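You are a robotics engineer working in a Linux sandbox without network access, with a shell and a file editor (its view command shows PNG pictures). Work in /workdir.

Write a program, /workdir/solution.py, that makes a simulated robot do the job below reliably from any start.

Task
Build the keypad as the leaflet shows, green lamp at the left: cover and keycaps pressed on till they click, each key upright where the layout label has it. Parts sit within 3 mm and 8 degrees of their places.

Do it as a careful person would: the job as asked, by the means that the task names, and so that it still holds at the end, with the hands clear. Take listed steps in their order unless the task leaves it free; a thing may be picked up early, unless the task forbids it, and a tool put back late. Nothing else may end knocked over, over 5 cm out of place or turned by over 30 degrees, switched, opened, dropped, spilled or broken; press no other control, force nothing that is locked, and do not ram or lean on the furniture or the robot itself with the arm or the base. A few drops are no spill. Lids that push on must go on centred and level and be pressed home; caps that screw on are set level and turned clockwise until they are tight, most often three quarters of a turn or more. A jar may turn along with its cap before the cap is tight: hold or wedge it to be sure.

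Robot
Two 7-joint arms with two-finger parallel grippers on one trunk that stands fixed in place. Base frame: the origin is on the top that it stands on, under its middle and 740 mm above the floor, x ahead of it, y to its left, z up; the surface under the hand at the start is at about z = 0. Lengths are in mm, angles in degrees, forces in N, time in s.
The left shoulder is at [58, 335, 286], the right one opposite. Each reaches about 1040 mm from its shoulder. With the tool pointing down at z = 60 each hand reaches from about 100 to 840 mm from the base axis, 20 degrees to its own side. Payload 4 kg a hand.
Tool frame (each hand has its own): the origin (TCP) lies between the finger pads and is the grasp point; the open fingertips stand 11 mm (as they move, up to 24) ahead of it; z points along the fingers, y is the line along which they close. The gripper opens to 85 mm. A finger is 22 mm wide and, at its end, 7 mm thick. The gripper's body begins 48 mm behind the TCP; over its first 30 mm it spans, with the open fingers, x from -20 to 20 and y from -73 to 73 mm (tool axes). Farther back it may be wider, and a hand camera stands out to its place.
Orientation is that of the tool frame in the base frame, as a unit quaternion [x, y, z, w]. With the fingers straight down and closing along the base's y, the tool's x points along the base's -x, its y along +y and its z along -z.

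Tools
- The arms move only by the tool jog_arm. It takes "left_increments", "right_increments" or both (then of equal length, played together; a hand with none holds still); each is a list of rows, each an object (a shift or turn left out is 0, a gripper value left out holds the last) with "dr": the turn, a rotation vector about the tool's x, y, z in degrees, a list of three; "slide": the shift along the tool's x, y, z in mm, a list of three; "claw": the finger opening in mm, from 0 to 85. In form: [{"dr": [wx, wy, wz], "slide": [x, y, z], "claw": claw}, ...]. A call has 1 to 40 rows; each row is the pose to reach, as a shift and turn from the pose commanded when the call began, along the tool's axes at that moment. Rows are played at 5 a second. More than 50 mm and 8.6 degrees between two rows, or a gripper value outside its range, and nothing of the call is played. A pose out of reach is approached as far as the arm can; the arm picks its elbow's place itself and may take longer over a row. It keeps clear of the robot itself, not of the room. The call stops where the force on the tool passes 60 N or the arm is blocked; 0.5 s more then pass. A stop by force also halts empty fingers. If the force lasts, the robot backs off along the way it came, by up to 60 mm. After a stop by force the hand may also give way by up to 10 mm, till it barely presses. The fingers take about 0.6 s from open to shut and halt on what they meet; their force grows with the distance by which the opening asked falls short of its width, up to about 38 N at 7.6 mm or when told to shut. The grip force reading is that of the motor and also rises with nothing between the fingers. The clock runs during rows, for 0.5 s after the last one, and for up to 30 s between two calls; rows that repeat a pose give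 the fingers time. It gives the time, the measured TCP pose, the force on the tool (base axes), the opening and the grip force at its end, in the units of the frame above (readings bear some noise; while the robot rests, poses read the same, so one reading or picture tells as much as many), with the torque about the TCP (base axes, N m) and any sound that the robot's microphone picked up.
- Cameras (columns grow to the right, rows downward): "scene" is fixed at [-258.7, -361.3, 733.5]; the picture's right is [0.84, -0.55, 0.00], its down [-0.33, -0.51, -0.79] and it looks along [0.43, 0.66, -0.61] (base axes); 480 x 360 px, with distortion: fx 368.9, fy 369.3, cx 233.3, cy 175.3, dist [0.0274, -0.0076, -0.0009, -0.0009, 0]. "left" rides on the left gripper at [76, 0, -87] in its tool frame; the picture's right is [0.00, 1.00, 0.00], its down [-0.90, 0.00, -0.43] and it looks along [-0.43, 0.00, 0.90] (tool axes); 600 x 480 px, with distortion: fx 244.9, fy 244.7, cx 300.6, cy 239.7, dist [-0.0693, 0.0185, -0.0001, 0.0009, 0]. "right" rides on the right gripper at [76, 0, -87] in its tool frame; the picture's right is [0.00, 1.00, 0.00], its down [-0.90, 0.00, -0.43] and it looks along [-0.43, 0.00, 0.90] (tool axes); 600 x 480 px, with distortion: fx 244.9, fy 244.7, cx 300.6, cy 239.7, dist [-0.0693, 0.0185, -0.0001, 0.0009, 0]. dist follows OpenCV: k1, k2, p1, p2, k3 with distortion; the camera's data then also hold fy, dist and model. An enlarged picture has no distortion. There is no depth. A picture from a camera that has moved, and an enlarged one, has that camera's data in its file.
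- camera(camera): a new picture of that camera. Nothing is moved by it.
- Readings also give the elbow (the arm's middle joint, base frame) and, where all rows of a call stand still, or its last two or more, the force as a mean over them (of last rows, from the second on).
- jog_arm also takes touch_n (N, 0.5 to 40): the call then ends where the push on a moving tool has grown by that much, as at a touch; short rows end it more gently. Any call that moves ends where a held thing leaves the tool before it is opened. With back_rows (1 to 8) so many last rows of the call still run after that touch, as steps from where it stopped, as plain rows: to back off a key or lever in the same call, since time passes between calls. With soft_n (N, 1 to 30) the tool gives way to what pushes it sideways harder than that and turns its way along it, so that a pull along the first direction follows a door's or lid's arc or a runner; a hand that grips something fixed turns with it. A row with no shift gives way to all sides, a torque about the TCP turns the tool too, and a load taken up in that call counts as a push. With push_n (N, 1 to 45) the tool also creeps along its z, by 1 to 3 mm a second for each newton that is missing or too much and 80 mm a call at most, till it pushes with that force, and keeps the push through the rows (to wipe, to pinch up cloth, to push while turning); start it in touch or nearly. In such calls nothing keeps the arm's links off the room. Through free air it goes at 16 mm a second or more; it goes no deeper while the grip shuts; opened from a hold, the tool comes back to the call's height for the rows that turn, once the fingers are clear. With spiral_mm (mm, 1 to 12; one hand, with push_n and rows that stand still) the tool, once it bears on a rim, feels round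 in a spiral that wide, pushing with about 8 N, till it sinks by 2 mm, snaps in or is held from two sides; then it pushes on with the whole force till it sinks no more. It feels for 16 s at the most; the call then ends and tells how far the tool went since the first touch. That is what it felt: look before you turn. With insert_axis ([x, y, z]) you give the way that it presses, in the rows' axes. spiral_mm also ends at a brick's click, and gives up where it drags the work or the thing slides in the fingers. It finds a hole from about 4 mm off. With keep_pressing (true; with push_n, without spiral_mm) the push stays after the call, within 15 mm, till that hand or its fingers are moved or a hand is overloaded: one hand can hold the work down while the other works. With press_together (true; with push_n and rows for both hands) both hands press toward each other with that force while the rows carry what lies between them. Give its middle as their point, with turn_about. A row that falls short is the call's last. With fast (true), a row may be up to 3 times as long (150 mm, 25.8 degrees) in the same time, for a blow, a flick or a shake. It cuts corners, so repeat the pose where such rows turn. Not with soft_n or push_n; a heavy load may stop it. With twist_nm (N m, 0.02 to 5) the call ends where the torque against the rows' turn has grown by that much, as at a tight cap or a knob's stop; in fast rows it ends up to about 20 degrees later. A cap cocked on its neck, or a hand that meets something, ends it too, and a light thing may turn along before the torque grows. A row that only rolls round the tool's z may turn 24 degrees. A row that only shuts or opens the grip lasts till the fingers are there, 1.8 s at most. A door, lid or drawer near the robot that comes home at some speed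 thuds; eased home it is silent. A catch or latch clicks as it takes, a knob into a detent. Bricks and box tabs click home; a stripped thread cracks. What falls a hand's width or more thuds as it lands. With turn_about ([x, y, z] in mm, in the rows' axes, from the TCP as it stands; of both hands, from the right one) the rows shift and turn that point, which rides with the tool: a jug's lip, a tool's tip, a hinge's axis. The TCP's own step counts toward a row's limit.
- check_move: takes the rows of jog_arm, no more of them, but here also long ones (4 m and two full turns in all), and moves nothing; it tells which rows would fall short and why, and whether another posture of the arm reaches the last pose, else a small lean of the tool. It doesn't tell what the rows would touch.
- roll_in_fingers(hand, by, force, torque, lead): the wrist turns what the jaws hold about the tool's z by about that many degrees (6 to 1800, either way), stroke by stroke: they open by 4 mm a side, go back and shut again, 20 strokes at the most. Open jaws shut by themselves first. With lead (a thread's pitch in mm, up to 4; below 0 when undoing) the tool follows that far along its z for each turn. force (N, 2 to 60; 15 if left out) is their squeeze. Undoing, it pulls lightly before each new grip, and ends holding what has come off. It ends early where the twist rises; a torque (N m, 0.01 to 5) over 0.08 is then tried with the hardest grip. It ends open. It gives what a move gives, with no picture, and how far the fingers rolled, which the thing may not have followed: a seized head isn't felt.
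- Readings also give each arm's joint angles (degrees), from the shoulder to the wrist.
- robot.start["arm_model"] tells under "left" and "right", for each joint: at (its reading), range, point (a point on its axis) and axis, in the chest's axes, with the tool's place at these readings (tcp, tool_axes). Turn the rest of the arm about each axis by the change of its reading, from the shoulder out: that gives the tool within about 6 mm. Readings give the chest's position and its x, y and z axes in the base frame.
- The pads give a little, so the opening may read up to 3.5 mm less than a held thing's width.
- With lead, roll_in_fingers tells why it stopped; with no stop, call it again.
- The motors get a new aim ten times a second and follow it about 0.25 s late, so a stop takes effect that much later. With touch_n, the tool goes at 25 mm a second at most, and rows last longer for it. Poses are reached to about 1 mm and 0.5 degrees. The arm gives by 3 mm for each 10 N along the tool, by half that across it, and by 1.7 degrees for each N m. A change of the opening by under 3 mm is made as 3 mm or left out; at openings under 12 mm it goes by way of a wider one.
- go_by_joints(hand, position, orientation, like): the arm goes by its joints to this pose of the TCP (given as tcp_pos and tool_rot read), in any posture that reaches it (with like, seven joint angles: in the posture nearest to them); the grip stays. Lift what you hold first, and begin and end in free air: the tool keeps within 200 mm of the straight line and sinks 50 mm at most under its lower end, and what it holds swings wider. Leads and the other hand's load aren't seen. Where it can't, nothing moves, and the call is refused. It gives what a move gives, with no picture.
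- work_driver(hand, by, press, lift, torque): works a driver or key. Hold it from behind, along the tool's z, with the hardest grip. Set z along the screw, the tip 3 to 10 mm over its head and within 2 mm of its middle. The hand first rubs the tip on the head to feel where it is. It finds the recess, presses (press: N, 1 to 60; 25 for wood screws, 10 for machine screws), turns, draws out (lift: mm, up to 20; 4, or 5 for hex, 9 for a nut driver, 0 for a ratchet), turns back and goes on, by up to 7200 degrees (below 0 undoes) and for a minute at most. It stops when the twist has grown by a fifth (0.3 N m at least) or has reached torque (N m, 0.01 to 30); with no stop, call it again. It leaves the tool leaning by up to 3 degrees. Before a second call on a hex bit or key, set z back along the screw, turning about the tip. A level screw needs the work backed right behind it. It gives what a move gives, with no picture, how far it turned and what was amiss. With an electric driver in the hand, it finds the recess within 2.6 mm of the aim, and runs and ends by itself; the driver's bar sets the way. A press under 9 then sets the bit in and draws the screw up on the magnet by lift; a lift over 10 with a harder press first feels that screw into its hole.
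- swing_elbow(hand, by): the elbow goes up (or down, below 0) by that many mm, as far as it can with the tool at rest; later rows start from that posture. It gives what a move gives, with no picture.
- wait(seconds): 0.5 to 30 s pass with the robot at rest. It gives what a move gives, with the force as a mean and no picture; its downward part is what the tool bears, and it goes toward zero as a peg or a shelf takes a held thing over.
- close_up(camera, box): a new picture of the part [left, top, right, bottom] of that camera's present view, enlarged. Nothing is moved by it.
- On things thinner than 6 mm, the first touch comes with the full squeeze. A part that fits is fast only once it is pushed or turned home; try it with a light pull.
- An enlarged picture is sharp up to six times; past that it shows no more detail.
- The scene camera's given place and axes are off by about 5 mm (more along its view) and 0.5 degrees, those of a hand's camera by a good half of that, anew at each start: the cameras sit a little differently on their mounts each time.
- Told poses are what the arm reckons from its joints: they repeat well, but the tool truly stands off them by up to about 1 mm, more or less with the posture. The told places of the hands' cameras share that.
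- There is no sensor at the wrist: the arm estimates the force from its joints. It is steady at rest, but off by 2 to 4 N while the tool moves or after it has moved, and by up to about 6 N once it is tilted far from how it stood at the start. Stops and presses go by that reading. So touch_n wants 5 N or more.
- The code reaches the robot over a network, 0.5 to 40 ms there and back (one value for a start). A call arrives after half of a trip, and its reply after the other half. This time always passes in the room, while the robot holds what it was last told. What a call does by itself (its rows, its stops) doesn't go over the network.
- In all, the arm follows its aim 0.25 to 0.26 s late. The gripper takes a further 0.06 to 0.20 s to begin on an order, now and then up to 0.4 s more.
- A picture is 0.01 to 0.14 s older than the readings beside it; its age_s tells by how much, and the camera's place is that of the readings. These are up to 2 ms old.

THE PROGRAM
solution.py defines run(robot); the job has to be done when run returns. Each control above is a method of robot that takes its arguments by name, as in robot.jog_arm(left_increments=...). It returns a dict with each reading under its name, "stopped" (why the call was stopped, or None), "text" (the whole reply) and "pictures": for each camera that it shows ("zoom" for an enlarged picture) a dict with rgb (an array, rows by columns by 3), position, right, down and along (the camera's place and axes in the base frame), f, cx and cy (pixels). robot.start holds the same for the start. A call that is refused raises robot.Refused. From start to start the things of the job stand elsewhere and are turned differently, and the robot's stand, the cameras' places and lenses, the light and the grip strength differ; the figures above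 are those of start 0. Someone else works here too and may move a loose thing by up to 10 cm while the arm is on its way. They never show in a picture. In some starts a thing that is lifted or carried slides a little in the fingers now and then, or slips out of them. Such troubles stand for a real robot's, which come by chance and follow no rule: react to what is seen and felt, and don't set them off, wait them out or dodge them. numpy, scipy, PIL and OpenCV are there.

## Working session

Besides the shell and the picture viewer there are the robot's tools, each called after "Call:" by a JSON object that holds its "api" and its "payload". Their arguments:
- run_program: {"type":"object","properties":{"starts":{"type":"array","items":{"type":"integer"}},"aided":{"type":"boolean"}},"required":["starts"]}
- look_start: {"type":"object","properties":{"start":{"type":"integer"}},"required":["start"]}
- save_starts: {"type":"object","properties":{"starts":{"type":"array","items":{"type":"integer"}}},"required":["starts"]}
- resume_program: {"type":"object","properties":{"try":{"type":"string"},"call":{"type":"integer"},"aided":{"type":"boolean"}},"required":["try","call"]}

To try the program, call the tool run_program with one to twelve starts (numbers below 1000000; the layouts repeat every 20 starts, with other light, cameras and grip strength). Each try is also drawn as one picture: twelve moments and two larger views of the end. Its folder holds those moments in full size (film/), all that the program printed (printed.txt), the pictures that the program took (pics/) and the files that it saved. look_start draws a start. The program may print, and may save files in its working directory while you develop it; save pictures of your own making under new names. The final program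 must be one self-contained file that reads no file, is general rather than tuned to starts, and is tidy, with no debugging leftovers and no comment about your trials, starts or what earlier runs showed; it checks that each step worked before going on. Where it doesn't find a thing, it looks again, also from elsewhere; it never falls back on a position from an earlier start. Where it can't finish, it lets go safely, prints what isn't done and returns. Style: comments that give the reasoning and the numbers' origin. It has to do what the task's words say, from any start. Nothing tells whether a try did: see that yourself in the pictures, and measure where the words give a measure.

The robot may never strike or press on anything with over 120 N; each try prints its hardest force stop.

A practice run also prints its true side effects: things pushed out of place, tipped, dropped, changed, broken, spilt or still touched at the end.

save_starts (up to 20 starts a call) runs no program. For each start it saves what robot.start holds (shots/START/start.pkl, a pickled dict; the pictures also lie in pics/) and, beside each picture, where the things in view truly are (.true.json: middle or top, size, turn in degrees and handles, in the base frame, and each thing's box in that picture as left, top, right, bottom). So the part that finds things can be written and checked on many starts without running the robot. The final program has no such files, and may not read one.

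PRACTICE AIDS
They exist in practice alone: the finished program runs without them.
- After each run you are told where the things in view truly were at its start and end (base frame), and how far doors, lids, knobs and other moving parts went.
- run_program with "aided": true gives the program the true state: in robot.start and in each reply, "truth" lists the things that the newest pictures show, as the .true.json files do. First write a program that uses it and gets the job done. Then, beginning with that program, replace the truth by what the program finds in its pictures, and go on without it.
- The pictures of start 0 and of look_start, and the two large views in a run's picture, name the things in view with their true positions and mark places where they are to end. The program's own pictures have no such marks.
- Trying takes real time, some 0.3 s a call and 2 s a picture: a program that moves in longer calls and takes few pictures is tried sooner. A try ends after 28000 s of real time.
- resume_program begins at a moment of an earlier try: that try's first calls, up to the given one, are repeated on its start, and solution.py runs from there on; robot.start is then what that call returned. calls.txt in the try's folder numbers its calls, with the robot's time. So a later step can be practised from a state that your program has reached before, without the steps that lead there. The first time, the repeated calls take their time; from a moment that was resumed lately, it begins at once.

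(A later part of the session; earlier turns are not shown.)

```bash
cd /workdir; wc -l src/*.py; cat src/10_head.py src/20_vision.py
```

```text
  152 src/10_head.py
  414 src/20_vision.py
  352 src/30_hand.py
  570 src/40_job.py
 1488 total
"""Builds the keypad in its jig, in the leaflet's order.

Back plate into the nest, circuit sheet and dome sheet onto its pins, cover
pressed on with its lamp at the left, then the far and the near row of keycaps.

All places come from the hand cameras. A camera is first calibrated on the jig,
and which key goes where is read off the jig's layout label. Each part is
measured three times: before it is gripped (it may have been moved), in the
fingers just above its place (it may have slid), and after it has been let go.

Lengths are in mm, angles in degrees, forces in N. A thing's frame lies in the
middle of its underside, with x to the right and y away from the robot when it
is the right way round. Sizes and colours were measured in pictures of the kit.
"""
import itertools
from dataclasses import dataclass

import cv2
import numpy as np
from scipy.ndimage import gaussian_filter1d, maximum_filter, median_filter
from scipy.optimize import least_squares, linear_sum_assignment
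from scipy.spatial.transform import Rotation


class Setback(Exception):
    """A step did not work out; it may be tried again after a new look."""


class Stuck(Exception):
    """The job cannot go on."""


# ------------------------------------------------------------------ geometry

def frame(x=0.0, y=0.0, z=0.0, yaw=0.0, pitch=0.0, roll=0.0):
    """The 4 x 4 pose with this shift and these turns about z, y and x."""
    pose = np.eye(4)
    pose[:3, :3] = Rotation.from_euler("ZYX", [yaw, pitch, roll], degrees=True).as_matrix()
    pose[:3, 3] = x, y, z
    return pose


def numbers(pose):
    """The six arguments of frame() that give this pose."""
    return np.r_[pose[:3, 3], Rotation.from_matrix(pose[:3, :3]).as_euler("ZYX", degrees=True)]


def between(first, second):
    """The second pose as seen from the first."""
    return np.linalg.solve(first, second)


def moved(pose, points):
    return np.asarray(points, float) @ pose[:3, :3].T + pose[:3, 3]


def wrap(angle):
    return (angle + 180.0) % 360.0 - 180.0


def unit(vectors):
    return vectors / (np.linalg.norm(vectors, axis=-1, keepdims=True) + 1e-9)


def grid(xs, ys, z=0.0):
    """Points with a row for each y and a column for each x."""
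    x, y = np.meshgrid(xs, ys)
    return np.stack([x, y, np.full(x.shape, z)], axis=-1)


def rectangle(left, right, near, far, z, along=40, across=14):
    """An outline: a row for each point, with its place and the outline's direction.

    It runs anticlockwise, so the face that it bounds lies to its left. The
    corners are left out, as they are rounded.
    """
    corners = np.array([[left, near, z], [right, near, z], [right, far, z], [left, far, z]], float)
    sides = []
    for start, end, count in zip(corners, np.roll(corners, -1, 0), (along, across) * 2):
        way = unit(end - start)
        sides.append(np.c_[np.linspace(start + 2 * way, end - 2 * way, count),
                           np.tile(way, (count, 1))])
    return np.vstack(sides)


def hole(x, y, z, radius):
    """The outline of a hole: clockwise, as the face lies outside it."""
    turn = np.linspace(0, 2 * np.pi, 12, endpoint=False)
    cos, sin = np.cos(turn), np.sin(turn)
    return np.c_[x + radius * cos, y + radius * sin, z + 0 * turn, sin, -cos, 0 * turn]


# ------------------------------------------------------------------- the kit

@dataclass(frozen=True, eq=False)
class Part:
    name: str
    half: tuple        # half the length and the width of its top face
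    top: float         # height of that face over its underside
    colour: tuple      # of that face, where the label's paper shows as PAPER
    # What tells its direction: x, y and a weight, which is above 0 where this end
    # has the face's colour (a tab) and below 0 where it has not (a hole, the lamp).
    marks: tuple = ()
    store: float = 0.0   # height of its underside where it is laid out
    seat: float = 0.0    # the same in the keypad

    @property
    def outline(self):
        x, y = self.half
        return rectangle(-x, x, -y, y, self.top)

    def box(self, margin=0.0):
        x, y = np.add(self.half, margin)
        return np.array(list(itertools.product((-x, x), (-y, y), (0.0, self.top))))


PAPER = (178, 178, 172)
TRAY_BLUE = (58, 92, 150)
HOLES = ((-107.7, 11.0, -1), (107.7, 11.0, -1))     # in both sheets, over the plate's pins
HOLE_RADIUS = 3.35

# The jig's marks lie on the blank head of its label, which is on the near side.
JIG = Part("jig", (144.0, 75.85), 12.0, (173, 152, 110), tuple((x, -16, -1) for x in (20, 55, 90)))
PLATE = Part("back plate", (117.5, 27.8), 7.3, (118, 122, 126), ((124, 0, 3), (124, -19, -1.5), (124, 19, -1.5)), seat=12.0)
CIRCUIT = Part("circuit sheet", (114.3, 24.6), 0.8, (172, 181, 173), HOLES, store=28.0, seat=20.0)
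DOMES = Part("dome sheet", (114.3, 24.6), 1.5, (69, 139, 144), HOLES, store=28.0, seat=20.8)
COVER = Part("cover", (117.7, 27.8), 10.0, (54, 55, 55), ((-111, 0, -1),), seat=20.0)
KEY = Part("keycap", (7.93, 7.93), 15.0, PAPER, store=4.0, seat=30.0)
SHEETS = (CIRCUIT, DOMES)

NEST = frame(y=31.45)                       # the nest's middle on the jig's board
LABEL = rectangle(-114.0, 114.0, -72.55, -10.55, JIG.top)

# The keys' places in the leaflet's order: (row, column), the far row first.
SLOTS = list(itertools.product(range(2), range(8)))
KEY_PITCH = 27.0
# The middles of their cells in the label, on the jig.
CELLS = np.array([((column - 3.5) * KEY_PITCH, (-34.2, -58.9)[row], JIG.top) for row, column in SLOTS])


def stem_of(slot):
    """Where a key belongs, seen from the keypad's middle at table height."""
    row, column = SLOTS[slot]
    return frame((column - 3.5) * KEY_PITCH, (0.5 - row) * KEY_PITCH, KEY.seat)


def tip_ahead(opening):
    """How far the fingertips stand ahead of the TCP: they swing forward as they close."""
    return float(np.interp(opening, [0, 18, 30, 49, 56, 70, 85],
                           [24.2, 24.3, 23.5, 21.3, 19.8, 16.3, 10.8]))


# -------------------------------------------------------------------- seeing

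def camera_pose(picture):
    """The camera's pose as the robot tells it (x right, y down, z along the view)."""
    pose = np.eye(4)
    axes = np.c_[picture["right"], picture["down"], picture["along"]]
    pose[:3, :3] = Rotation.from_matrix(axes).as_matrix()
    pose[:3, 3] = picture["position"]
    return pose


class Lens:
    """Maps points in a camera's frame to pixels."""

    def __init__(self, picture):
        self.focal = np.array([picture["f"], picture.get("fy", picture["f"])])
        # The given centre counts from the picture's corner, OpenCV from its first pixel.
        self.centre = np.array([picture["cx"], picture["cy"]]) - 0.5
        self.dist = picture.get("dist", np.zeros(5))
        self.size = np.array(picture["rgb"].shape[1::-1])

    def pixels(self, points):
        depth = np.maximum(points[..., 2], 1.0)
        x, y = points[..., 0] / depth, points[..., 1] / depth
        k1, k2, p1, p2, k3 = self.dist
        r2 = np.minimum(x * x + y * y, 4.0)     # far outside the picture the series fails
        gain = 1 + r2 * (k1 + r2 * (k2 + r2 * k3))
        return self.centre + self.focal * np.stack(
            [x * gain + 2 * p1 * x * y + p2 * (r2 + 2 * x * x),
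             y * gain + 2 * p2 * x * y + p1 * (r2 + 2 * y * y)], axis=-1)


class View:
    """A hand camera's picture, with its pose and what blocks its sight."""

    def __init__(self, picture, mount_error, gain, tool, opening):
        self.rgb = picture["rgb"].astype(np.float32) * np.float32(gain)
        self.lens = Lens(picture)
        self.told = camera_pose(picture)
        self.pose = self.told @ mount_error
        self.tool = tool
        # Boxes round the palm and, on each side, the finger and its linkage.
        inner, tip = opening / 2, tip_ahead(opening)
        self.blinds = [(tool, (-24, -50, -100), (22, 50, -57))]
        for side in (1, -1):
            self.blinds += [
                (tool, (-12, side * (inner - 0.5), tip - 42), (12, side * (inner + 13), tip + 1)),
                (tool, (-21, side * (inner + 1), -100), (21, side * 80, tip - 36))]

    def pixels(self, points):
        return self.lens.pixels(moved(np.linalg.inv(self.pose), points))

    def shows(self, points, border=1.0):
        uv = self.pixels(points)
        shown = ((uv >= border) & (uv <= self.lens.size - 1 - border)).all(axis=-1)
        for pose, corner, opposite in self.blinds:
            inverse = np.linalg.inv(pose)
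            eye = moved(inverse, self.pose[:3, 3])
            ray = moved(inverse, points) - eye + 1e-9
            first, second = (corner - eye) / ray, (opposite - eye) / ray
            enters = np.minimum(first, second).max(axis=-1)
            leaves = np.maximum(first, second).min(axis=-1)
            shown &= (enters > np.minimum(leaves, 1.0)) | (leaves < 0)
        return shown

    def sample(self, uv):
        uv = np.atleast_2d(uv).astype(np.float32)
        table = uv.reshape(len(uv), -1, 2)
        colours = cv2.remap(self.rgb, table, None, cv2.INTER_LINEAR, borderMode=cv2.BORDER_REPLICATE)
        return colours.reshape(uv.shape[:-1] + (3,))

    def colours(self, points):
        return self.sample(self.pixels(points))


def likeness(rgb, colour):
    """1 for this colour, falling to 0 for others.

    Shadows and gloss change the brightness by a third or so but hardly the
    ratios between the channels, so these count three times as much.
    """
    ratio = np.log((rgb + 4.0) / (np.asarray(colour) + 4.0))
    red, blue = ratio[..., 0] - ratio[..., 1], ratio[..., 2] - ratio[..., 1]
    return np.exp(-0.5 * ((red ** 2 + blue ** 2) / 0.13 ** 2 + (ratio.mean(axis=-1) / 0.4) ** 2))


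def find_edges(view, pose, outline, depth, rim, reach):
    """Looks for the real edge up to `reach` mm to either side of each point of an outline.

    Gives the points that are in sight, and for each the edge's pixel, the
    outward direction there, the pixels per mm, and whether there is an edge.
    """
    outline = outline[view.shows(moved(pose, outline[:, :3]), border=5)]
    if len(outline) < 8:
        return outline[:0], np.zeros((0, 2)), np.zeros((0, 2)), np.zeros(0), np.zeros(0, bool)
    points = moved(pose, outline[:, :3])
    uv = view.pixels(points)
    along = unit(view.pixels(moved(pose, outline[:, :3] + outline[:, 3:])) - uv)
    out = np.c_[-along[:, 1], along[:, 0]]
    scale = view.lens.focal[0] / ((points - view.pose[:3, 3]) @ view.pose[:3, 2])
    span = np.clip(reach * scale, 1.5, 40.0)[:, None]
    foot = view.pixels(moved(pose, outline[:, :3] - (0, 0, depth)))
    flank = np.maximum(((foot - uv) * out).sum(axis=1), rim * scale)[:, None, None]

    # Colours across the outline in steps of half a pixel, averaged a little along it.
    steps = np.arange(-2 * np.ceil(span.max()) - 8, 2 * np.ceil(span.max()) + 9) / 2
    line = uv[:, None] + steps[:, None] * out[:, None]
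    profile = np.mean([view.sample(line + k * along[:, None]) for k in (-1.5, 0, 1.5)], axis=0)
    slope = np.linalg.norm(gaussian_filter1d(profile, 1.5, axis=1, order=1), axis=2)

    # An edge counts if it has the face's colour 2.5 px inside and another one outside.
    # The hand's shadow darkens stretches of the face by up to a half.
    within = view.sample(uv - (span + 3) * out) + 1
    face = np.median(within, axis=0)
    light = median_filter(within.sum(axis=1), 11, mode="nearest") / face.sum()
    face = face * np.clip(light, 0.5, 1.3)[:, None, None]
    size = np.linalg.norm(face, axis=2) + 30
    inside, outside = np.roll(profile, 5, axis=1), np.roll(profile, -5, axis=1)
    like_face = np.exp(-(np.linalg.norm(inside - face, axis=2) / (0.27 * size)) ** 2)
    # The foot of the part's flank (`depth` high) is an edge too, and so is a `rim`
    # of what lies under it; but these have a change of shade just further in.
    shade = np.linalg.norm(view.sample(line - (flank + 2.5) * out[:, None])
                           - view.sample(line - 2.5 * out[:, None]), axis=2)
    like_face *= np.exp(-(shade / (0.12 * size)) ** 2)
    usable = ((slope >= np.roll(slope, 1, axis=1)) & (slope > np.roll(slope, -1, axis=1))
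              & (np.abs(steps) <= span) & (like_face > 0.2)
              & (np.linalg.norm(inside - outside, axis=2) > 0.07 * size))
    merit = usable * np.sqrt(slope) * like_face * np.exp(-0.5 * (steps / span) ** 2)
    rows, best = np.arange(len(uv)), np.clip(merit.argmax(axis=1), 1, len(steps) - 2)
    before, peak, after = (slope[rows, best + k] for k in (-1, 0, 1))
    vertex = np.clip(0.5 * (before - after) / np.minimum(before - 2 * peak + after, -1e-6), -1, 1)
    edges = uv + (steps[best] + vertex / 2)[:, None] * out
    return outline, edges, out, scale, usable[rows, best]


def fit(views, outlines, placing, spread, reach):
    """Finds the numbers x for which placing(x, view) lays the outlines on the pictures' edges.

    `outlines` holds each outline with its depth and rim for find_edges().
    `spread` tells how far from 0 each number is expected, `reach` how far off
    the edges may be at first. The reach shrinks from round to round, and points
    that miss by much count less and less. Gives x, the points in sight, and
    which of them lie on an edge in the end.
    """
    spread = np.asarray(spread, float)
    x = np.zeros(len(spread))
    reaches = [r for r in reach * 0.6 ** np.arange(8) if r > 1.0] + [0.9, 0.7]
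    for reach in reaches:
        found = [(view, *find_edges(view, placing(x, view), *outline, reach))
                 for view in views for outline in outlines]

        def misses(x):
            return np.concatenate([
                ((view.pixels(moved(placing(x, view), points[:, :3])) - edges) * out).sum(axis=1)
                / scale for view, points, edges, out, scale, _ in found])

        is_edge = np.concatenate([entry[-1] for entry in found])
        miss = misses(x)
        slopes = np.stack([(misses(x + 1e-3 * step) - miss) / 1e-3
                           for step in np.diag(spread)], axis=1)
        for softness in (reach / 2, reach / 3, reach / 4):
            # Neighbouring points err alike, so each is trusted to 1 mm only, not to 0.1.
            weight = is_edge / (1 + (miss / softness) ** 2)
            step = np.linalg.solve(slopes.T * weight @ slopes + np.eye(len(x)),
                                   -(slopes.T * weight) @ miss - x / np.maximum(spread, 1e-9))
            x, miss = x + step * spread, miss + slopes @ step
    scales = np.concatenate([entry[4] for entry in found])
    on_edge = is_edge & (np.abs(miss) < np.maximum(0.5, 0.8 / scales))
    return x, np.vstack([entry[1] for entry in found]), on_edge


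def face_colour(view, part, pose):
    """The colour that a part shows just inside its outline."""
    points = moved(pose, part.outline[:, :3] * (0.96, 0.88, 1))
    shown = view.shows(points)
    return np.median(view.colours(points)[shown], axis=0) if shown.any() else np.zeros(3)


def measure(view, part, guess, spread, reach, width=1.0):
    """A part's pose near a guess, or None if the picture does not bear it out.

    `spread` is the guess's error in frame()'s six numbers. A `width` under 1
    is for a sheet that is squeezed to about that share of its width.
    """
    def placing(x, _):
        return guess @ frame(*x[:6]) @ np.diag([1, width + x[6], 1, 1])

    outline, rim = part.outline, 0.0
    if part in SHEETS:      # the plate stands out from them by 3.2 mm
        outline = np.vstack([outline] + [hole(x, y, part.top, HOLE_RADIUS) for x, y, _ in HOLES])
        rim = 3.2 * width
    x, points, on_edge = fit([view], [(outline, part.top, rim)], placing,
                             [*spread, 0.1 * (width < 1)], reach)
    # Both sides and an end have to be there. What is seen flatter than 1 in 3 is too
    # crowded to tell.
    sight = unit(view.pose[:3, 3] - moved(placing(x, view), points[:, :3]))
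    telling = (sight[:, 2] > 0.33) & (abs(points[:, :2]) > np.subtract(part.half, 0.01)).any(axis=1)
    sides = [on_edge[telling & (points[:, 3 + axis] * sign > 0.99)].sum()
             for axis in (0, 1) for sign in (1, -1)]
    if min(sides[:2]) < 8 or max(sides[2:]) < 6 or on_edge[telling].mean() < 0.5:
        return None
    if likeness(face_colour(view, part, placing(x, view)), part.colour) < 0.15:
        return None
    return guess @ frame(*x[:6])


def mark_contrast(view, part, pose):
    """Up to 1 if the part's marks are where this pose has them, below 0 if at the other end."""
    patch = grid((-1.5, 0, 1.5), (-1.5, 0, 1.5), part.top).reshape(-1, 3)
    marks = np.vstack([patch + (x, y, 0) for x, y, _ in part.marks])
    weights = np.repeat([weight for _, _, weight in part.marks], len(patch))
    points = np.array([moved(pose, marks), moved(pose @ frame(yaw=180), marks)])
    here, there = likeness(view.colours(points), face_colour(view, part, pose))
    shown = view.shows(points).all(axis=0)
    return (weights * (here - there))[shown].mean() if shown.any() else 0.0


def confirm(view, part, pose):
    """A part's pose near a rough guess that may be the wrong way round, or None."""
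    for _ in range(2):      # from far off, the first fit may stop at a neighbouring edge
        pose = measure(view, part, pose, (10, 10, 6, 5, 2, 2), 8)
        if pose is None:
            return None
    contrast = mark_contrast(view, part, pose)
    if abs(contrast) < 0.25:
        return None
    return pose if contrast > 0 else pose @ frame(yaw=180)


def search(view, part, level, middle, radius):
    """Poses in which the picture shows a part lying at about this height, the likeliest first.

    The picture is redrawn as seen from above, and a box of the part's size is
    slid and turned over it: it has to be full of the part's colour, with little
    of that colour round it.
    """
    step = 3.0
    ticks = np.arange(-radius - 150, radius + 151, step)
    points = grid(middle[0] + ticks, middle[1] + ticks, level + part.top)
    rgb = view.colours(points)
    like = likeness(rgb, part.colour) + (likeness(rgb, PAPER) if part is JIG else 0)
    like = (like * view.shows(points)).astype(np.float32)
    inner = 2 * np.round(np.divide(part.half, step) - 0.5).astype(int) + 1
    outer = inner + 8
    best, best_yaw = np.zeros_like(like), np.zeros_like(like)
    for yaw in range(0, 180, 3):
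        turn = cv2.getRotationMatrix2D(((len(ticks) - 1) / 2,) * 2, yaw, 1.0)
        upright = cv2.warpAffine(like, turn, like.shape)
        within, around = (cv2.boxFilter(upright, -1, tuple(size), normalize=False)
                          for size in (inner, outer))
        score = within / inner.prod() - (around - within) / (outer.prod() - inner.prod())
        score = cv2.warpAffine(score, turn, like.shape, flags=cv2.WARP_INVERSE_MAP + cv2.INTER_LINEAR)
        best_yaw[score > best] = yaw
        best = np.maximum(best, score)
    peaks = ((best == maximum_filter(best, 15)) & (best > 0.15)
             & (np.hypot(*np.meshgrid(ticks, ticks)) <= radius))
    for index in sorted(zip(*np.nonzero(peaks)), key=lambda index: -best[index])[:4]:
        pose = confirm(view, part, frame(*points[index][:2], level, best_yaw[index]))
        if pose is not None:
            yield pose


JIG_OUTLINES = [(JIG.outline, JIG.top, 0.0), (LABEL, 0.0, 0.0)]


def cell_shift(view, jig, other_view, other_jig, cell):
    """How far from a cell of the label one view shows the print that the other has there, or None."""
    step, reach = 0.5, 24       # 12 mm to each side: just short of the next cell's half
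    ticks = np.arange(-2 * reach, 2 * reach + 1) * step
    wide = cell + grid(ticks, ticks)
    narrow = wide[reach:-reach, reach:-reach]
    scores = cv2.matchTemplate(view.colours(moved(jig, wide)),
                               other_view.colours(moved(other_jig, narrow)), cv2.TM_CCOEFF_NORMED)
    shift = narrow[np.unravel_index(scores.argmax(), scores.shape)] - cell
    return shift if scores.max() > 0.7 and view.shows(moved(jig, narrow + shift)).all() else None


def calibrate(views, sighting):
    """The error of a camera's told mount and the jig's pose, from views of it from several sides.

    The mount's error turns with the hand while the jig stays, which tells the
    two apart. The first view shows the whole jig at the pose `sighting`. The
    label's print, which has no look-alikes, ties the other views to that one
    closely enough for the edges to be told apart.
    """
    x, y, _, yaw, _, _ = numbers(sighting)
    jig = frame(x, y, 0, yaw)
    # The mount's six spreads are from the robot's description. The jig stands on
    # the table, which leaves its x, y and yaw.
    spread = np.array([4, 4, 8, 0.5, 0.5, 0.5, 10, 10, 3])
    ties = [(views[0], corner, views[0].pixels(moved(sighting, corner))) for corner in JIG.box()[1::2]]

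    def result(x):
        return frame(*x[:6]), jig @ frame(x[6], x[7], 0, x[8])

    def placing(x, view):
        mount_error, pose = result(x)
        return view.pose @ between(view.told @ mount_error, pose)

    def misses(x):
        poses = {view: placing(x, view) for view in views}
        return np.concatenate([x / spread] + [view.pixels(moved(poses[view], point)) - pixel
                                              for view, point, pixel in ties])

    rough = least_squares(misses, 0 * spread).x
    for view in views[1:]:
        for cell in CELLS:
            shift = cell_shift(view, placing(rough, view), views[0], sighting, cell)
            if shift is not None:
                ties.append((view, cell, view.pixels(moved(placing(rough, view), cell + shift))))
        rough = least_squares(misses, rough, loss="soft_l1").x
    x, _, on_edge = fit(views, JIG_OUTLINES, lambda x, view: placing(rough + x, view), spread, 1.6)
    if len({view for view, _, _ in ties}) < 3 or on_edge.mean() < 0.6:
        raise Setback("the pictures of the jig do not agree")
    return result(rough + x)


def sight_jig(view, jig):
    """The jig's pose as this view has it, which differs a little with the arm's posture."""
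    x, _, _ = fit([view], JIG_OUTLINES, lambda x, _: jig @ frame(*x), (1.2, 1.2, 0.5, 0.2), 2.6)
    return jig @ frame(*x)


class Legends:
    """The keys' legends as the label shows them, to find and tell the keys by.

    A key bears its cell's glyph at 0.68 of the size, 0.9 mm above its middle,
    with a bar under it. The bar tells 6 from 9, and a key from other print.
    """
    STEP = 0.4
    TICKS = np.arange(-18, 19) * STEP
    TURNS = np.arange(0, 360, 6)

    def __init__(self, view, jig):
        spots = grid(self.TICKS, self.TICKS)
        self.disc = np.linalg.norm(spots, axis=-1) <= 7.25   # on the top at any turn
        x, y, _ = spots[self.disc].T
        self.shading = np.linalg.qr(np.c_[x ** 0, x, y].astype(np.float32))[0]
        self.colours, self.patterns = [], []
        turned = np.array([moved(frame(yaw=-turn), spots[self.disc]) for turn in self.TURNS])
        x, y = turned[..., 0], turned[..., 1]
        bar = np.clip((3.15 - abs(x)) / 0.6 + 0.5, 0, 1) * np.clip((0.45 - abs(y + 5.23)) / 0.6 + 0.5, 0, 1)
        for middle in CELLS:
            cell = jig @ frame(*middle)
            on_label = np.clip((turned - (-0.1, 0.9, 0)) / 0.68, -9.5, 9.5)
            if not view.shows(moved(cell, on_label[0])).all():
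                raise Setback("the label is partly hidden")
            rgb = view.colours(moved(cell, on_label))
            self.colours.append(np.median(rgb[0], axis=0))
            grey = rgb.mean(axis=-1) - self.colours[-1].mean()
            self.patterns.append(grey / max(np.percentile(grey, [2, 98]), key=abs) + bar)
        self.patterns = unit(self.flatten(np.array(self.patterns))).astype(np.float32)
        self.bar = bar

    def flatten(self, samples):
        """The samples without their mean and the gentle shading that gloss lays over them."""
        return samples - samples @ self.shading @ self.shading.T

    @staticmethod
    def tint(colour):
        """The colour's hue, near 0 for white; gloss adds only white, so it stays."""
        hue = colour - colour.mean()
        return hue / (np.linalg.norm(hue) + 25)

    def match(self, view, plane, radius, swing=180):
        """Reads a key that stands within `radius` and `swing` degrees of this pose, in its plane.

        Gives for each slot how well the print agrees with its legend (up to 1),
        the doubt that colour and bar cast on that, and the pose if it is that key.
        """
        count, side = int(radius / self.STEP), len(self.TICKS)
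        ticks = np.arange(-count - side // 2, count + side // 2 + 1) * self.STEP
        rgb = view.colours(moved(plane, grid(ticks, ticks, KEY.top)))
        windows = np.lib.stride_tricks.sliding_window_view(rgb, self.disc.shape, axis=(0, 1))
        windows = self.flatten(windows[..., self.disc])
        # Gloss can make a key brighter than its matt print, or just as bright. So the
        # legend may show in any mix of the channels that stands out from the grain.
        mixing = windows @ windows.swapaxes(-1, -2)
        grain = 0.01 * np.trace(mixing, axis1=-2, axis2=-1) + 4 * self.disc.sum()
        windows = np.linalg.inv(np.linalg.cholesky(
            mixing + grain[..., None, None] * np.eye(3)).astype(np.float32)) @ windows
        turns = np.flatnonzero(abs(wrap(self.TURNS)) <= swing)
        turns = turns[np.argsort(wrap(self.TURNS[turns]))]
        scores, doubts, poses = [], [], []
        for patterns, colour in zip(self.patterns, self.colours):
            mixes = np.tensordot(patterns[turns], windows, axes=(1, 3))
            table = np.linalg.norm(mixes, axis=-1)
            turn, v, u = index = np.unravel_index(table.argmax(), table.shape)
            fine = np.array(index, float)
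            for axis in range(3):       # the top of a parabola through the neighbours
                line = table[index[:axis] + (slice(None),) + index[axis + 1:]]
                before, peak, after = line.take(index[axis] + np.arange(-1, 2), mode="wrap")
                fine[axis] += np.clip(0.5 * (before - after) / min(before - 2 * peak + after, -1e-6), -1, 1)
            face = np.median(rgb[v:v + side, u:u + side][self.disc], axis=0)
            bar = self.bar[turns[turn]]
            barred = unit(mixes[index]) @ windows[v, u] @ bar > 0.25 * (patterns[turns[turn]] @ bar)
            scores.append(table[index])
            doubts.append(0.25 * (np.linalg.norm(self.tint(face) - self.tint(colour)) + (not barred)))
            poses.append(plane @ frame((fine[2] - count) * self.STEP, (fine[1] - count) * self.STEP,
                                       0, self.TURNS[turns[0]] + fine[0] * self.TURNS[1]))
        return np.array(scores), np.array(doubts), poses

    def scan(self, view, floor):
        """match() for every spot of fine print over this grid of points, 0.7 mm apart."""
        tops = floor + (0, 0, KEY.top)
        grey = np.log(view.colours(tops).mean(axis=-1) + 20)
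        strokes = np.abs(cv2.GaussianBlur(grey, (0, 0), 0.7) - cv2.GaussianBlur(grey, (0, 0), 2.0))
        busy = cv2.GaussianBlur(strokes, (0, 0), 6.0)
        spots = (busy == maximum_filter(busy, 17)) & (busy > 0.012)
        shown = view.shows(tops[spots], border=10)
        busiest = np.argsort(-busy[spots][shown])[:70]
        return [self.match(view, frame(*spot), 6.0) for spot in floor[spots][shown][busiest]]
```

```bash
cd /workdir; cat src/30_hand.py
```

```text
# -------------------------------------------------------------------- moving
#
# An "aim" is x, y, z of the TCP, the hand's yaw and its pitch. At yaw 0 the
# camera is on the robot's side of the hand; a pitch below 0 leans the wrist
# toward the camera's side. The yaw is not wrapped, as the wrist has its stops.

UPPER_ARM, FOREARM, WRIST_TO_TCP = 421.0, 314.5, 309.5      # from the arm model
POSTS = np.array([[60, 330, 55], [60, -330, 55], [10, 0, 60]])  # x, y, radius: columns, mast
# Balls (x, y, z, radius in the tool's frame) round fingers, knuckles, camera and wrist.
HAND_BALLS = np.array([[0, 25, 0, 20], [0, -25, 0, 20], [0, 42, -62, 30], [0, -42, -62, 30],
                       [76, 0, -100, 32], [0, 0, -160, 50], [0, 0, -300, 65]], float)
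CAMERA_MOUNT = frame(76, 0, -87, pitch=-25.5) @ frame(yaw=90)   # from the robot's description
LEAFLET_TOP = 275.0
FREE_HEIGHT = 90.0      # TCP height at which open fingers clear the keypad by 15 mm


def tool_axes(yaw, pitch):
    """The tool's rotation matrices for arrays of yaw and pitch."""
    cy, sy, cp, sp = (f(np.radians(angle)) for angle in (yaw, pitch) for f in (np.cos, np.sin))
    return np.stack([np.stack([-cp * cy, -sy, -sp * cy], axis=-1),
                     np.stack([-cp * sy, cy, -sp * sy], axis=-1),
                     np.stack([sp, 0 * sp, -cp], axis=-1)], axis=-2)


def tool_at(aim):
    tool = frame(*aim[:3])
    tool[:3, :3] = tool_axes(aim[3], aim[4])
    return tool


def aim_for(tool, near_yaw):
    """The aim for a tool pose; of the yaws that mean the same, the one nearest to near_yaw."""
    yaw = np.degrees(np.arctan2(-tool[0, 1], tool[1, 1]))
    return np.r_[tool[:3, 3], near_yaw + wrap(yaw - near_yaw),
                 np.degrees(np.arctan2(tool[2, 0], -tool[2, 2]))]


def raised(aim, by):
    return aim + (0, 0, by, 0, 0)


def corner_angle(first, second, opposite):
    """The angle between two sides of a triangle, in radians."""
    return np.arccos(np.clip((first ** 2 + second ** 2 - opposite ** 2) / (2 * first * second), -1, 1))


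class Link:
    """The robot with its newest readings and all that it has heard."""

    def __init__(self, robot):
        self.robot, self.readings, self.sounds = robot, robot.start, []

    def call(self, control, **arguments):
        try:
            reply = getattr(self.robot, control)(**arguments)
        except self.robot.Refused as refusal:
            raise Setback(f"{control} was refused: {refusal}") from None
        if "left_tcp_pos" in reply:
            self.readings = reply
        self.sounds += str(reply.get("heard") or "").replace(",", " ").split()
        return reply

    @property
    def latched(self):
        """Whether something was heard to snap home, and not to pop out again."""
        return [sound for sound in self.sounds if sound in ("snap", "pop")][-1:] == ["snap"]


class Hand:
    def __init__(self, link, side):
        self.link, self.side = link, side
        self.sign = 1 if side == "left" else -1
        self.shoulder = np.array([60.0, 330.0 * self.sign, 286.0])
        self.lens = Lens(link.call("camera", camera=side)["pictures"][side])
        self.mount_error, self.gain = np.eye(4), np.ones(3)
        self.jig = None         # as this arm finds it: each stands up to 1 mm off its readings
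        self.leaflet = 380.0    # x from which on tall things may stand
        self.load = np.zeros((0, 4))    # balls round what it holds
        self.random = np.random.default_rng(0)

    def reading(self, name):
        return self.link.readings[f"{self.side}_{name}"]

    @property
    def tool(self):
        tool = frame(*self.reading("tcp_pos"))
        tool[:3, :3] = Rotation.from_quat(self.reading("tool_rot")).as_matrix()
        return tool

    @property
    def heading(self):
        """The direction from the shoulder to the hand."""
        x, y, _ = self.reading("tcp_pos") - self.shoulder
        return float(np.degrees(np.arctan2(y, x)))

    @property
    def aim(self):
        # The last joint is at 0 when the camera points away from the shoulder.
        return aim_for(self.tool, self.heading - 180 - self.sign * self.reading("joint angles")[6])

    # --- planning

    def aim_for(self, tool, thing=np.eye(4)):
        """The aim for a tool pose, with the yaw that is within the wrist's stops.

        An aim has no roll; leaving that out does not move `thing`, a pose in the tool's frame.
        """
        x, y, _ = tool[:3, 3] - WRIST_TO_TCP * tool[:3, 2] - self.shoulder
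        aim = aim_for(tool, np.degrees(np.arctan2(y, x)) - 180)
        aim[:3] += (tool @ thing - tool_at(aim) @ thing)[:3, 3]
        return aim

    def margins(self, aims, load=None):
        """For each aim, the room (about in mm) that is left to each of the arm's limits."""
        axes = tool_axes(aims[..., 3], aims[..., 4])
        across, fingers = axes[..., 1], axes[..., 2]
        wrist = aims[..., :3] - WRIST_TO_TCP * fingers - self.shoulder
        span, flat = np.linalg.norm(wrist, axis=-1), np.linalg.norm(wrist[..., :2], axis=-1)

        # The wrist's joints with the elbow up: the bend stops at 117, the twist at 175 degrees.
        heading, rise = np.arctan2(wrist[..., 1], wrist[..., 0]), np.arctan2(wrist[..., 2], flat)
        slope = rise - corner_angle(span, FOREARM, UPPER_ARM)
        forearm = np.stack([np.cos(slope) * np.cos(heading), np.cos(slope) * np.sin(heading),
                            np.sin(slope)], axis=-1)
        bend = np.degrees(np.arccos(np.clip((forearm * fingers).sum(axis=-1), -1, 1)))
        hinge = np.cross(forearm, fingers)
        twist = np.degrees(np.arctan2((np.cross(across, hinge) * fingers).sum(axis=-1),
                                      (hinge * across).sum(axis=-1)))
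        upright = aims[..., 3] - np.degrees(heading)
        twist = np.maximum(abs(upright + 180), abs(upright + wrap(twist - upright) + 180))

        # Near the upright, the upper arm's two turning joints line up and may swap their parts.
        lean = 90 - np.degrees(rise + corner_angle(span, UPPER_ARM, FOREARM))

        # The arm must pass the mast, and hand and load the posts and the leaflet,
        # which leans back by 1 in 2.
        mast = POSTS[2, :2] - self.shoulder[:2]
        share = np.clip(wrist[..., :2] @ mast / flat ** 2, 0, 1)[..., None]
        to_mast = np.linalg.norm(share * wrist[..., :2] - mast, axis=-1)
        balls = np.vstack([HAND_BALLS, self.load if load is None else load])
        x, y, z = np.moveaxis(aims[..., :3, None] + axes @ balls[:, :3].T, -2, 0)
        to_posts = [(np.hypot(x - px, y - py) - radius - balls[:, 3]).min(axis=-1)
                    for px, py, radius in POSTS]
        to_leaflet = np.maximum(0.89 * (self.leaflet + 0.5 * z - x), z - LEAFLET_TOP) - balls[:, 3]
        # The wrist reaches 235 to 730 mm from the shoulder.
        return np.stack([span - 255, 712 - span, 3 * (110 - bend), 2 * (160 - twist), 5 * (lean - 10),
                         to_mast - 90, *to_posts, to_leaflet.min(axis=-1)], axis=-1)

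    def effort(self, start, aims):
        """About the number of rows that it takes to get there."""
        way = aims - start
        return np.hypot(np.linalg.norm(way[..., :3], axis=-1) / 45,
                        np.linalg.norm(way[..., 3:], axis=-1) / 8)

    def route(self, start, goal, load=None):
        """The straight way if it is free, else a short one with two bends, or None.

        The bends are bred: the best ways of each round are varied for the next, ever
        less. A loaded hand keeps its pitch, so that the load stays level. Where an
        end is already close to a limit, the way may come just as close to it.
        """
        load = self.load if load is None else load
        floor = np.minimum(self.margins(np.array([start, goal]), load).min(axis=0) - 2, 0)

        def room(ways):
            """At 18 points of each leg."""
            samples = np.linspace(ways[:, :-1], ways[:, 1:], 18, axis=2)
            return (self.margins(samples, load) - floor).min(axis=-1).reshape(len(ways), -1)

        best = np.linspace(start, goal, 4)[None]
        if room(best).min() >= 0:
            return best[0, [0, -1]]
        for share in 0.8 ** np.arange(9):
            ways = best[self.random.integers(len(best), size=300)]
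            ways[:, 1:-1] += (self.random.normal(size=(300, 2, 5)) * share
                              * (130, 130, 50, 50, 0 if len(load) else 12))
            ways[..., 2] = np.maximum(ways[..., 2], min(start[2], goal[2]))
            ways[..., 4] = np.clip(ways[..., 4], -40, 40)
            ways = np.vstack([best, ways])
            rooms = room(ways)
            least = np.minimum(rooms.min(axis=1), 0)
            # The arm cuts corners by up to 25 mm, so that much room is worth a detour.
            cost = (self.effort(ways[:, :-1], ways[:, 1:]).sum(axis=1) + 100 * (least < 0) - least
                    + np.maximum(25 - rooms, 0).mean(axis=1))
            best = ways[np.argsort(cost)[:20]]
        return best[0] if room(best)[0].min() >= 0 else None

    def vantage(self, points, distance, unlike=(), lean=10):
        """An aim from which the camera sees all these points past the fingers, or None.

        It looks from another side than the aims in `unlike`, and if it can at the
        pitch `lean`: at 10 degrees it looks straight down.
        """
        yaw, pitch, far, right, up = (a.ravel() for a in np.meshgrid(
            np.arange(-480.0, 120, 15), [10.0, -3, 22, -16, -28], distance * np.array([1, 1.2, 1.5]),
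            [0, -0.3, 0.3], [0, -0.15, 0.2]))
        axes = tool_axes(yaw, pitch)
        # The part of the picture that is free of the fingers lies 0.29 focal lengths above
        # its middle. The points go there, or a little aside if the arm has no room for that.
        sight = unit(np.c_[right, -0.29 - up, np.ones(len(up))]) @ CAMERA_MOUNT[:3, :3].T
        eye = points.mean(axis=0) - far[:, None] * np.einsum("nij,nj->ni", axes, sight)
        aims = np.c_[eye - axes @ CAMERA_MOUNT[:3, 3], yaw, pitch]
        x, y, z = np.moveaxis((points - eye[:, None]) @ axes @ CAMERA_MOUNT[:3, :3], -1, 0)
        seen = ((abs(x) < 1.1 * z) & (y > -0.92 * z) & (y < 0.12 * z)).all(axis=1)
        room = self.margins(aims).min(axis=-1)
        cost = (self.effort(self.aim, aims) + 0.8 * abs(pitch - lean) + 60 * far / distance
                + 80 * np.hypot(right, up) + 0.3 * np.clip(40 - room, 0, None))
        for other in unlike:
            alike = np.exp(-(wrap(yaw - other[3]) / 70) ** 2 - ((pitch - other[4]) / 40) ** 2)
            cost += np.where(alike > 0.92, np.inf, 90 * alike)
        cost[~seen | (room < 0) | (aims[:, 2] < FREE_HEIGHT)] = np.inf
        return aims[cost.argmin()] if np.isfinite(cost.min()) else None

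    # --- acting

    def jog(self, rows, **guard):
        """Plays the rows; False if they ended at the touch that was asked for."""
        reply = self.link.call("jog_arm", **{f"{self.side}_increments": rows}, **guard)
        if reply["stopped"] and not (guard and "changed by" in reply["stopped"]):
            raise Setback(reply["stopped"])
        return not reply["stopped"]

    def path(self, aims, step):
        """A row's aim for every `step` mm or 8 degrees on straight lines through these aims."""
        path = [self.aim]
        for aim in aims:
            way = aim - path[-1]
            count = max(np.linalg.norm(way[:3]) / step, np.linalg.norm(way[3:]) / 8)
            path += list(np.linspace(path[-1], aim, int(count) + 2)[1:])
        return path[1:]

    def follow(self, path, claw=None, **guard):
        """Plays a path and comes to rest; False at a touch.

        Rows count from the pose last commanded. Taking the measured pose for
        that makes every call correct what the last one missed.
        """
        rows, tool = [], self.tool
        for aim in [*path, path[-1]]:
            shift = between(tool, tool_at(aim))
            turn = Rotation.from_matrix(shift[:3, :3]).as_rotvec(degrees=True)
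            rows.append({"slide": shift[:3, 3].tolist(), "dr": turn.tolist(),
                         **({} if claw is None else {"claw": claw})})
        if not self.jog(rows, **guard):
            return False
        if abs(self.aim - path[-1]).max() > 6:
            raise Setback(f"the {self.side} arm fell short of its aim")
        return True

    def go(self, *aims, claw=None, step=15.0, **guard):
        """A short move through these aims; False at a touch."""
        return self.follow(self.path(aims, step), claw, **guard)

    def settle(self, aim):
        """Goes to a nearby aim, and corrects for the joints' friction, which leaves up to 1 mm."""
        for _ in range(4):
            self.go(aim)
            if (abs(self.aim - aim) <= (0.35, 0.35, 0.6, 0.15, 0.3)).all():
                return

    def shift(self, *corners, step, **guard):
        """On straight lines through these offsets from the pose commanded; False at a touch."""
        way = [np.zeros(3)]
        for corner in corners:
            count = int(np.linalg.norm(corner - way[-1]) / step) + 1
            way += list(np.linspace(way[-1], corner, count + 1)[1:])
        slides = np.array(way[1:] + way[-1:]) @ self.tool[:3, :3]
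        return self.jog([{"slide": slide.tolist()} for slide in slides], **guard)

    def lift(self, by, step=15.0, **guard):
        return self.shift((0, 0, by), step=step, **guard)

    def feel_down(self, depth, step=0.7):
        """Down by this much, or till it touches; True if it did.

        The arm follows 0.25 s late, so at 0.7 mm a row it pushes 3 N further than it felt.
        """
        return not self.lift(-depth, step, touch_n=6)

    def feel_round(self):
        """Feels in a spiral for the place where what is held sinks in, pushing with 8 N."""
        reply = self.link.call("jog_arm", **{f"{self.side}_increments": [{}] * 2},
                               push_n=8, spiral_mm=5, insert_axis=(-self.tool[2, :3]).tolist())
        if "left the tool" in (reply["stopped"] or ""):
            raise Setback(reply["stopped"])

    def claw(self, opening):
        """Opens or shuts the fingers; twice if a sheet that gives way is taken for lost."""
        rows = [{"claw": opening}] * 2
        if self.link.call("jog_arm", **{f"{self.side}_increments": rows})["stopped"]:
            self.jog(rows)

    def unwind(self):
        """Turns the arm by its joints if shoulder or wrist are bent over backward.

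        They reach the same poses like that, but soon run into their stops.
        """
        joints = self.reading("joint angles")
        if abs(joints[0] + self.sign * self.heading) > 90 or joints[5] < -30:
            # On such a way the tool may sink by 50 mm, and it has to clear the leaflet.
            height = LEAFLET_TOP + 105
            self.lift(max(height - self.aim[2], 1), step=30)
            place = self.shoulder + 430 * frame(yaw=self.heading)[:3, 0]
            tool = tool_at([*place[:2], height, self.heading - 180, 0])
            self.link.call("go_by_joints", hand=self.side, position=tool[:3, 3].tolist(),
                           orientation=Rotation.from_matrix(tool[:3, :3]).as_quat().tolist(),
                           like=[-self.sign * self.heading, 25, 0, 85, 0, 70, 0])

    def raise_elbow(self):
        """The elbow drifts sideways on long ways; the arm's reach is reckoned with it on top."""
        tool = self.tool
        axis = unit(tool[:3, 3] - WRIST_TO_TCP * tool[:3, 2] - self.shoulder)
        elbow, top = (unit(np.cross(axis, way)) for way in (self.reading("elbow") - self.shoulder, (0, 0, 1)))
        if elbow @ top < np.cos(np.radians(12)):
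            self.link.call("swing_elbow", hand=self.side, by=300)

    def travel(self, goal, height=FREE_HEIGHT, claw=None):
        """Up to this height if below it, over to the goal, and down to it."""
        if not len(self.load):
            self.unwind()
        start, end = self.aim, goal.copy()
        start[2], end[2] = max(start[2], height), max(end[2], height)
        way = self.route(start, end)
        if way is None:
            raise Setback(f"there is no free way for the {self.side} arm")
        path = self.path([*way, goal], 45)
        for leg in np.array_split(path, len(path) // 14 + 1):
            if self.aim[2] > height - 3:
                self.raise_elbow()
            self.follow(leg, claw)
        self.raise_elbow()

    def park(self):
        """Beside its shoulder, above all on the table and out of the other arm's way."""
        self.travel(np.array([200.0, 730.0 * self.sign, 300.0, -180.0, 0.0]), 200, claw=85)

    def picture(self, points=None):
        """A picture, enlarged round these points if there are any."""
        tool, opening = self.tool, self.reading("width")
        if points is None:
            picture = self.link.call("camera", camera=self.side)["pictures"][self.side]
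        else:
            uv = self.lens.pixels(moved(np.linalg.inv(tool @ CAMERA_MOUNT @ self.mount_error), points))
            uv = np.clip(uv, 0, self.lens.size)
            # Up to six times, with 12 px to spare and in the picture's own shape.
            size = self.lens.size * np.clip(((np.ptp(uv, axis=0) + 24) / self.lens.size).max(), 1 / 6, 1)
            corner = np.clip((uv.min(axis=0) + uv.max(axis=0) - size) / 2, 0, self.lens.size - size)
            box = [int(edge) for edge in (*corner, *(corner + size))]
            picture = self.link.call("close_up", camera=self.side, box=box)["pictures"]["zoom"]
        return View(picture, self.mount_error, self.gain, tool, opening)
```

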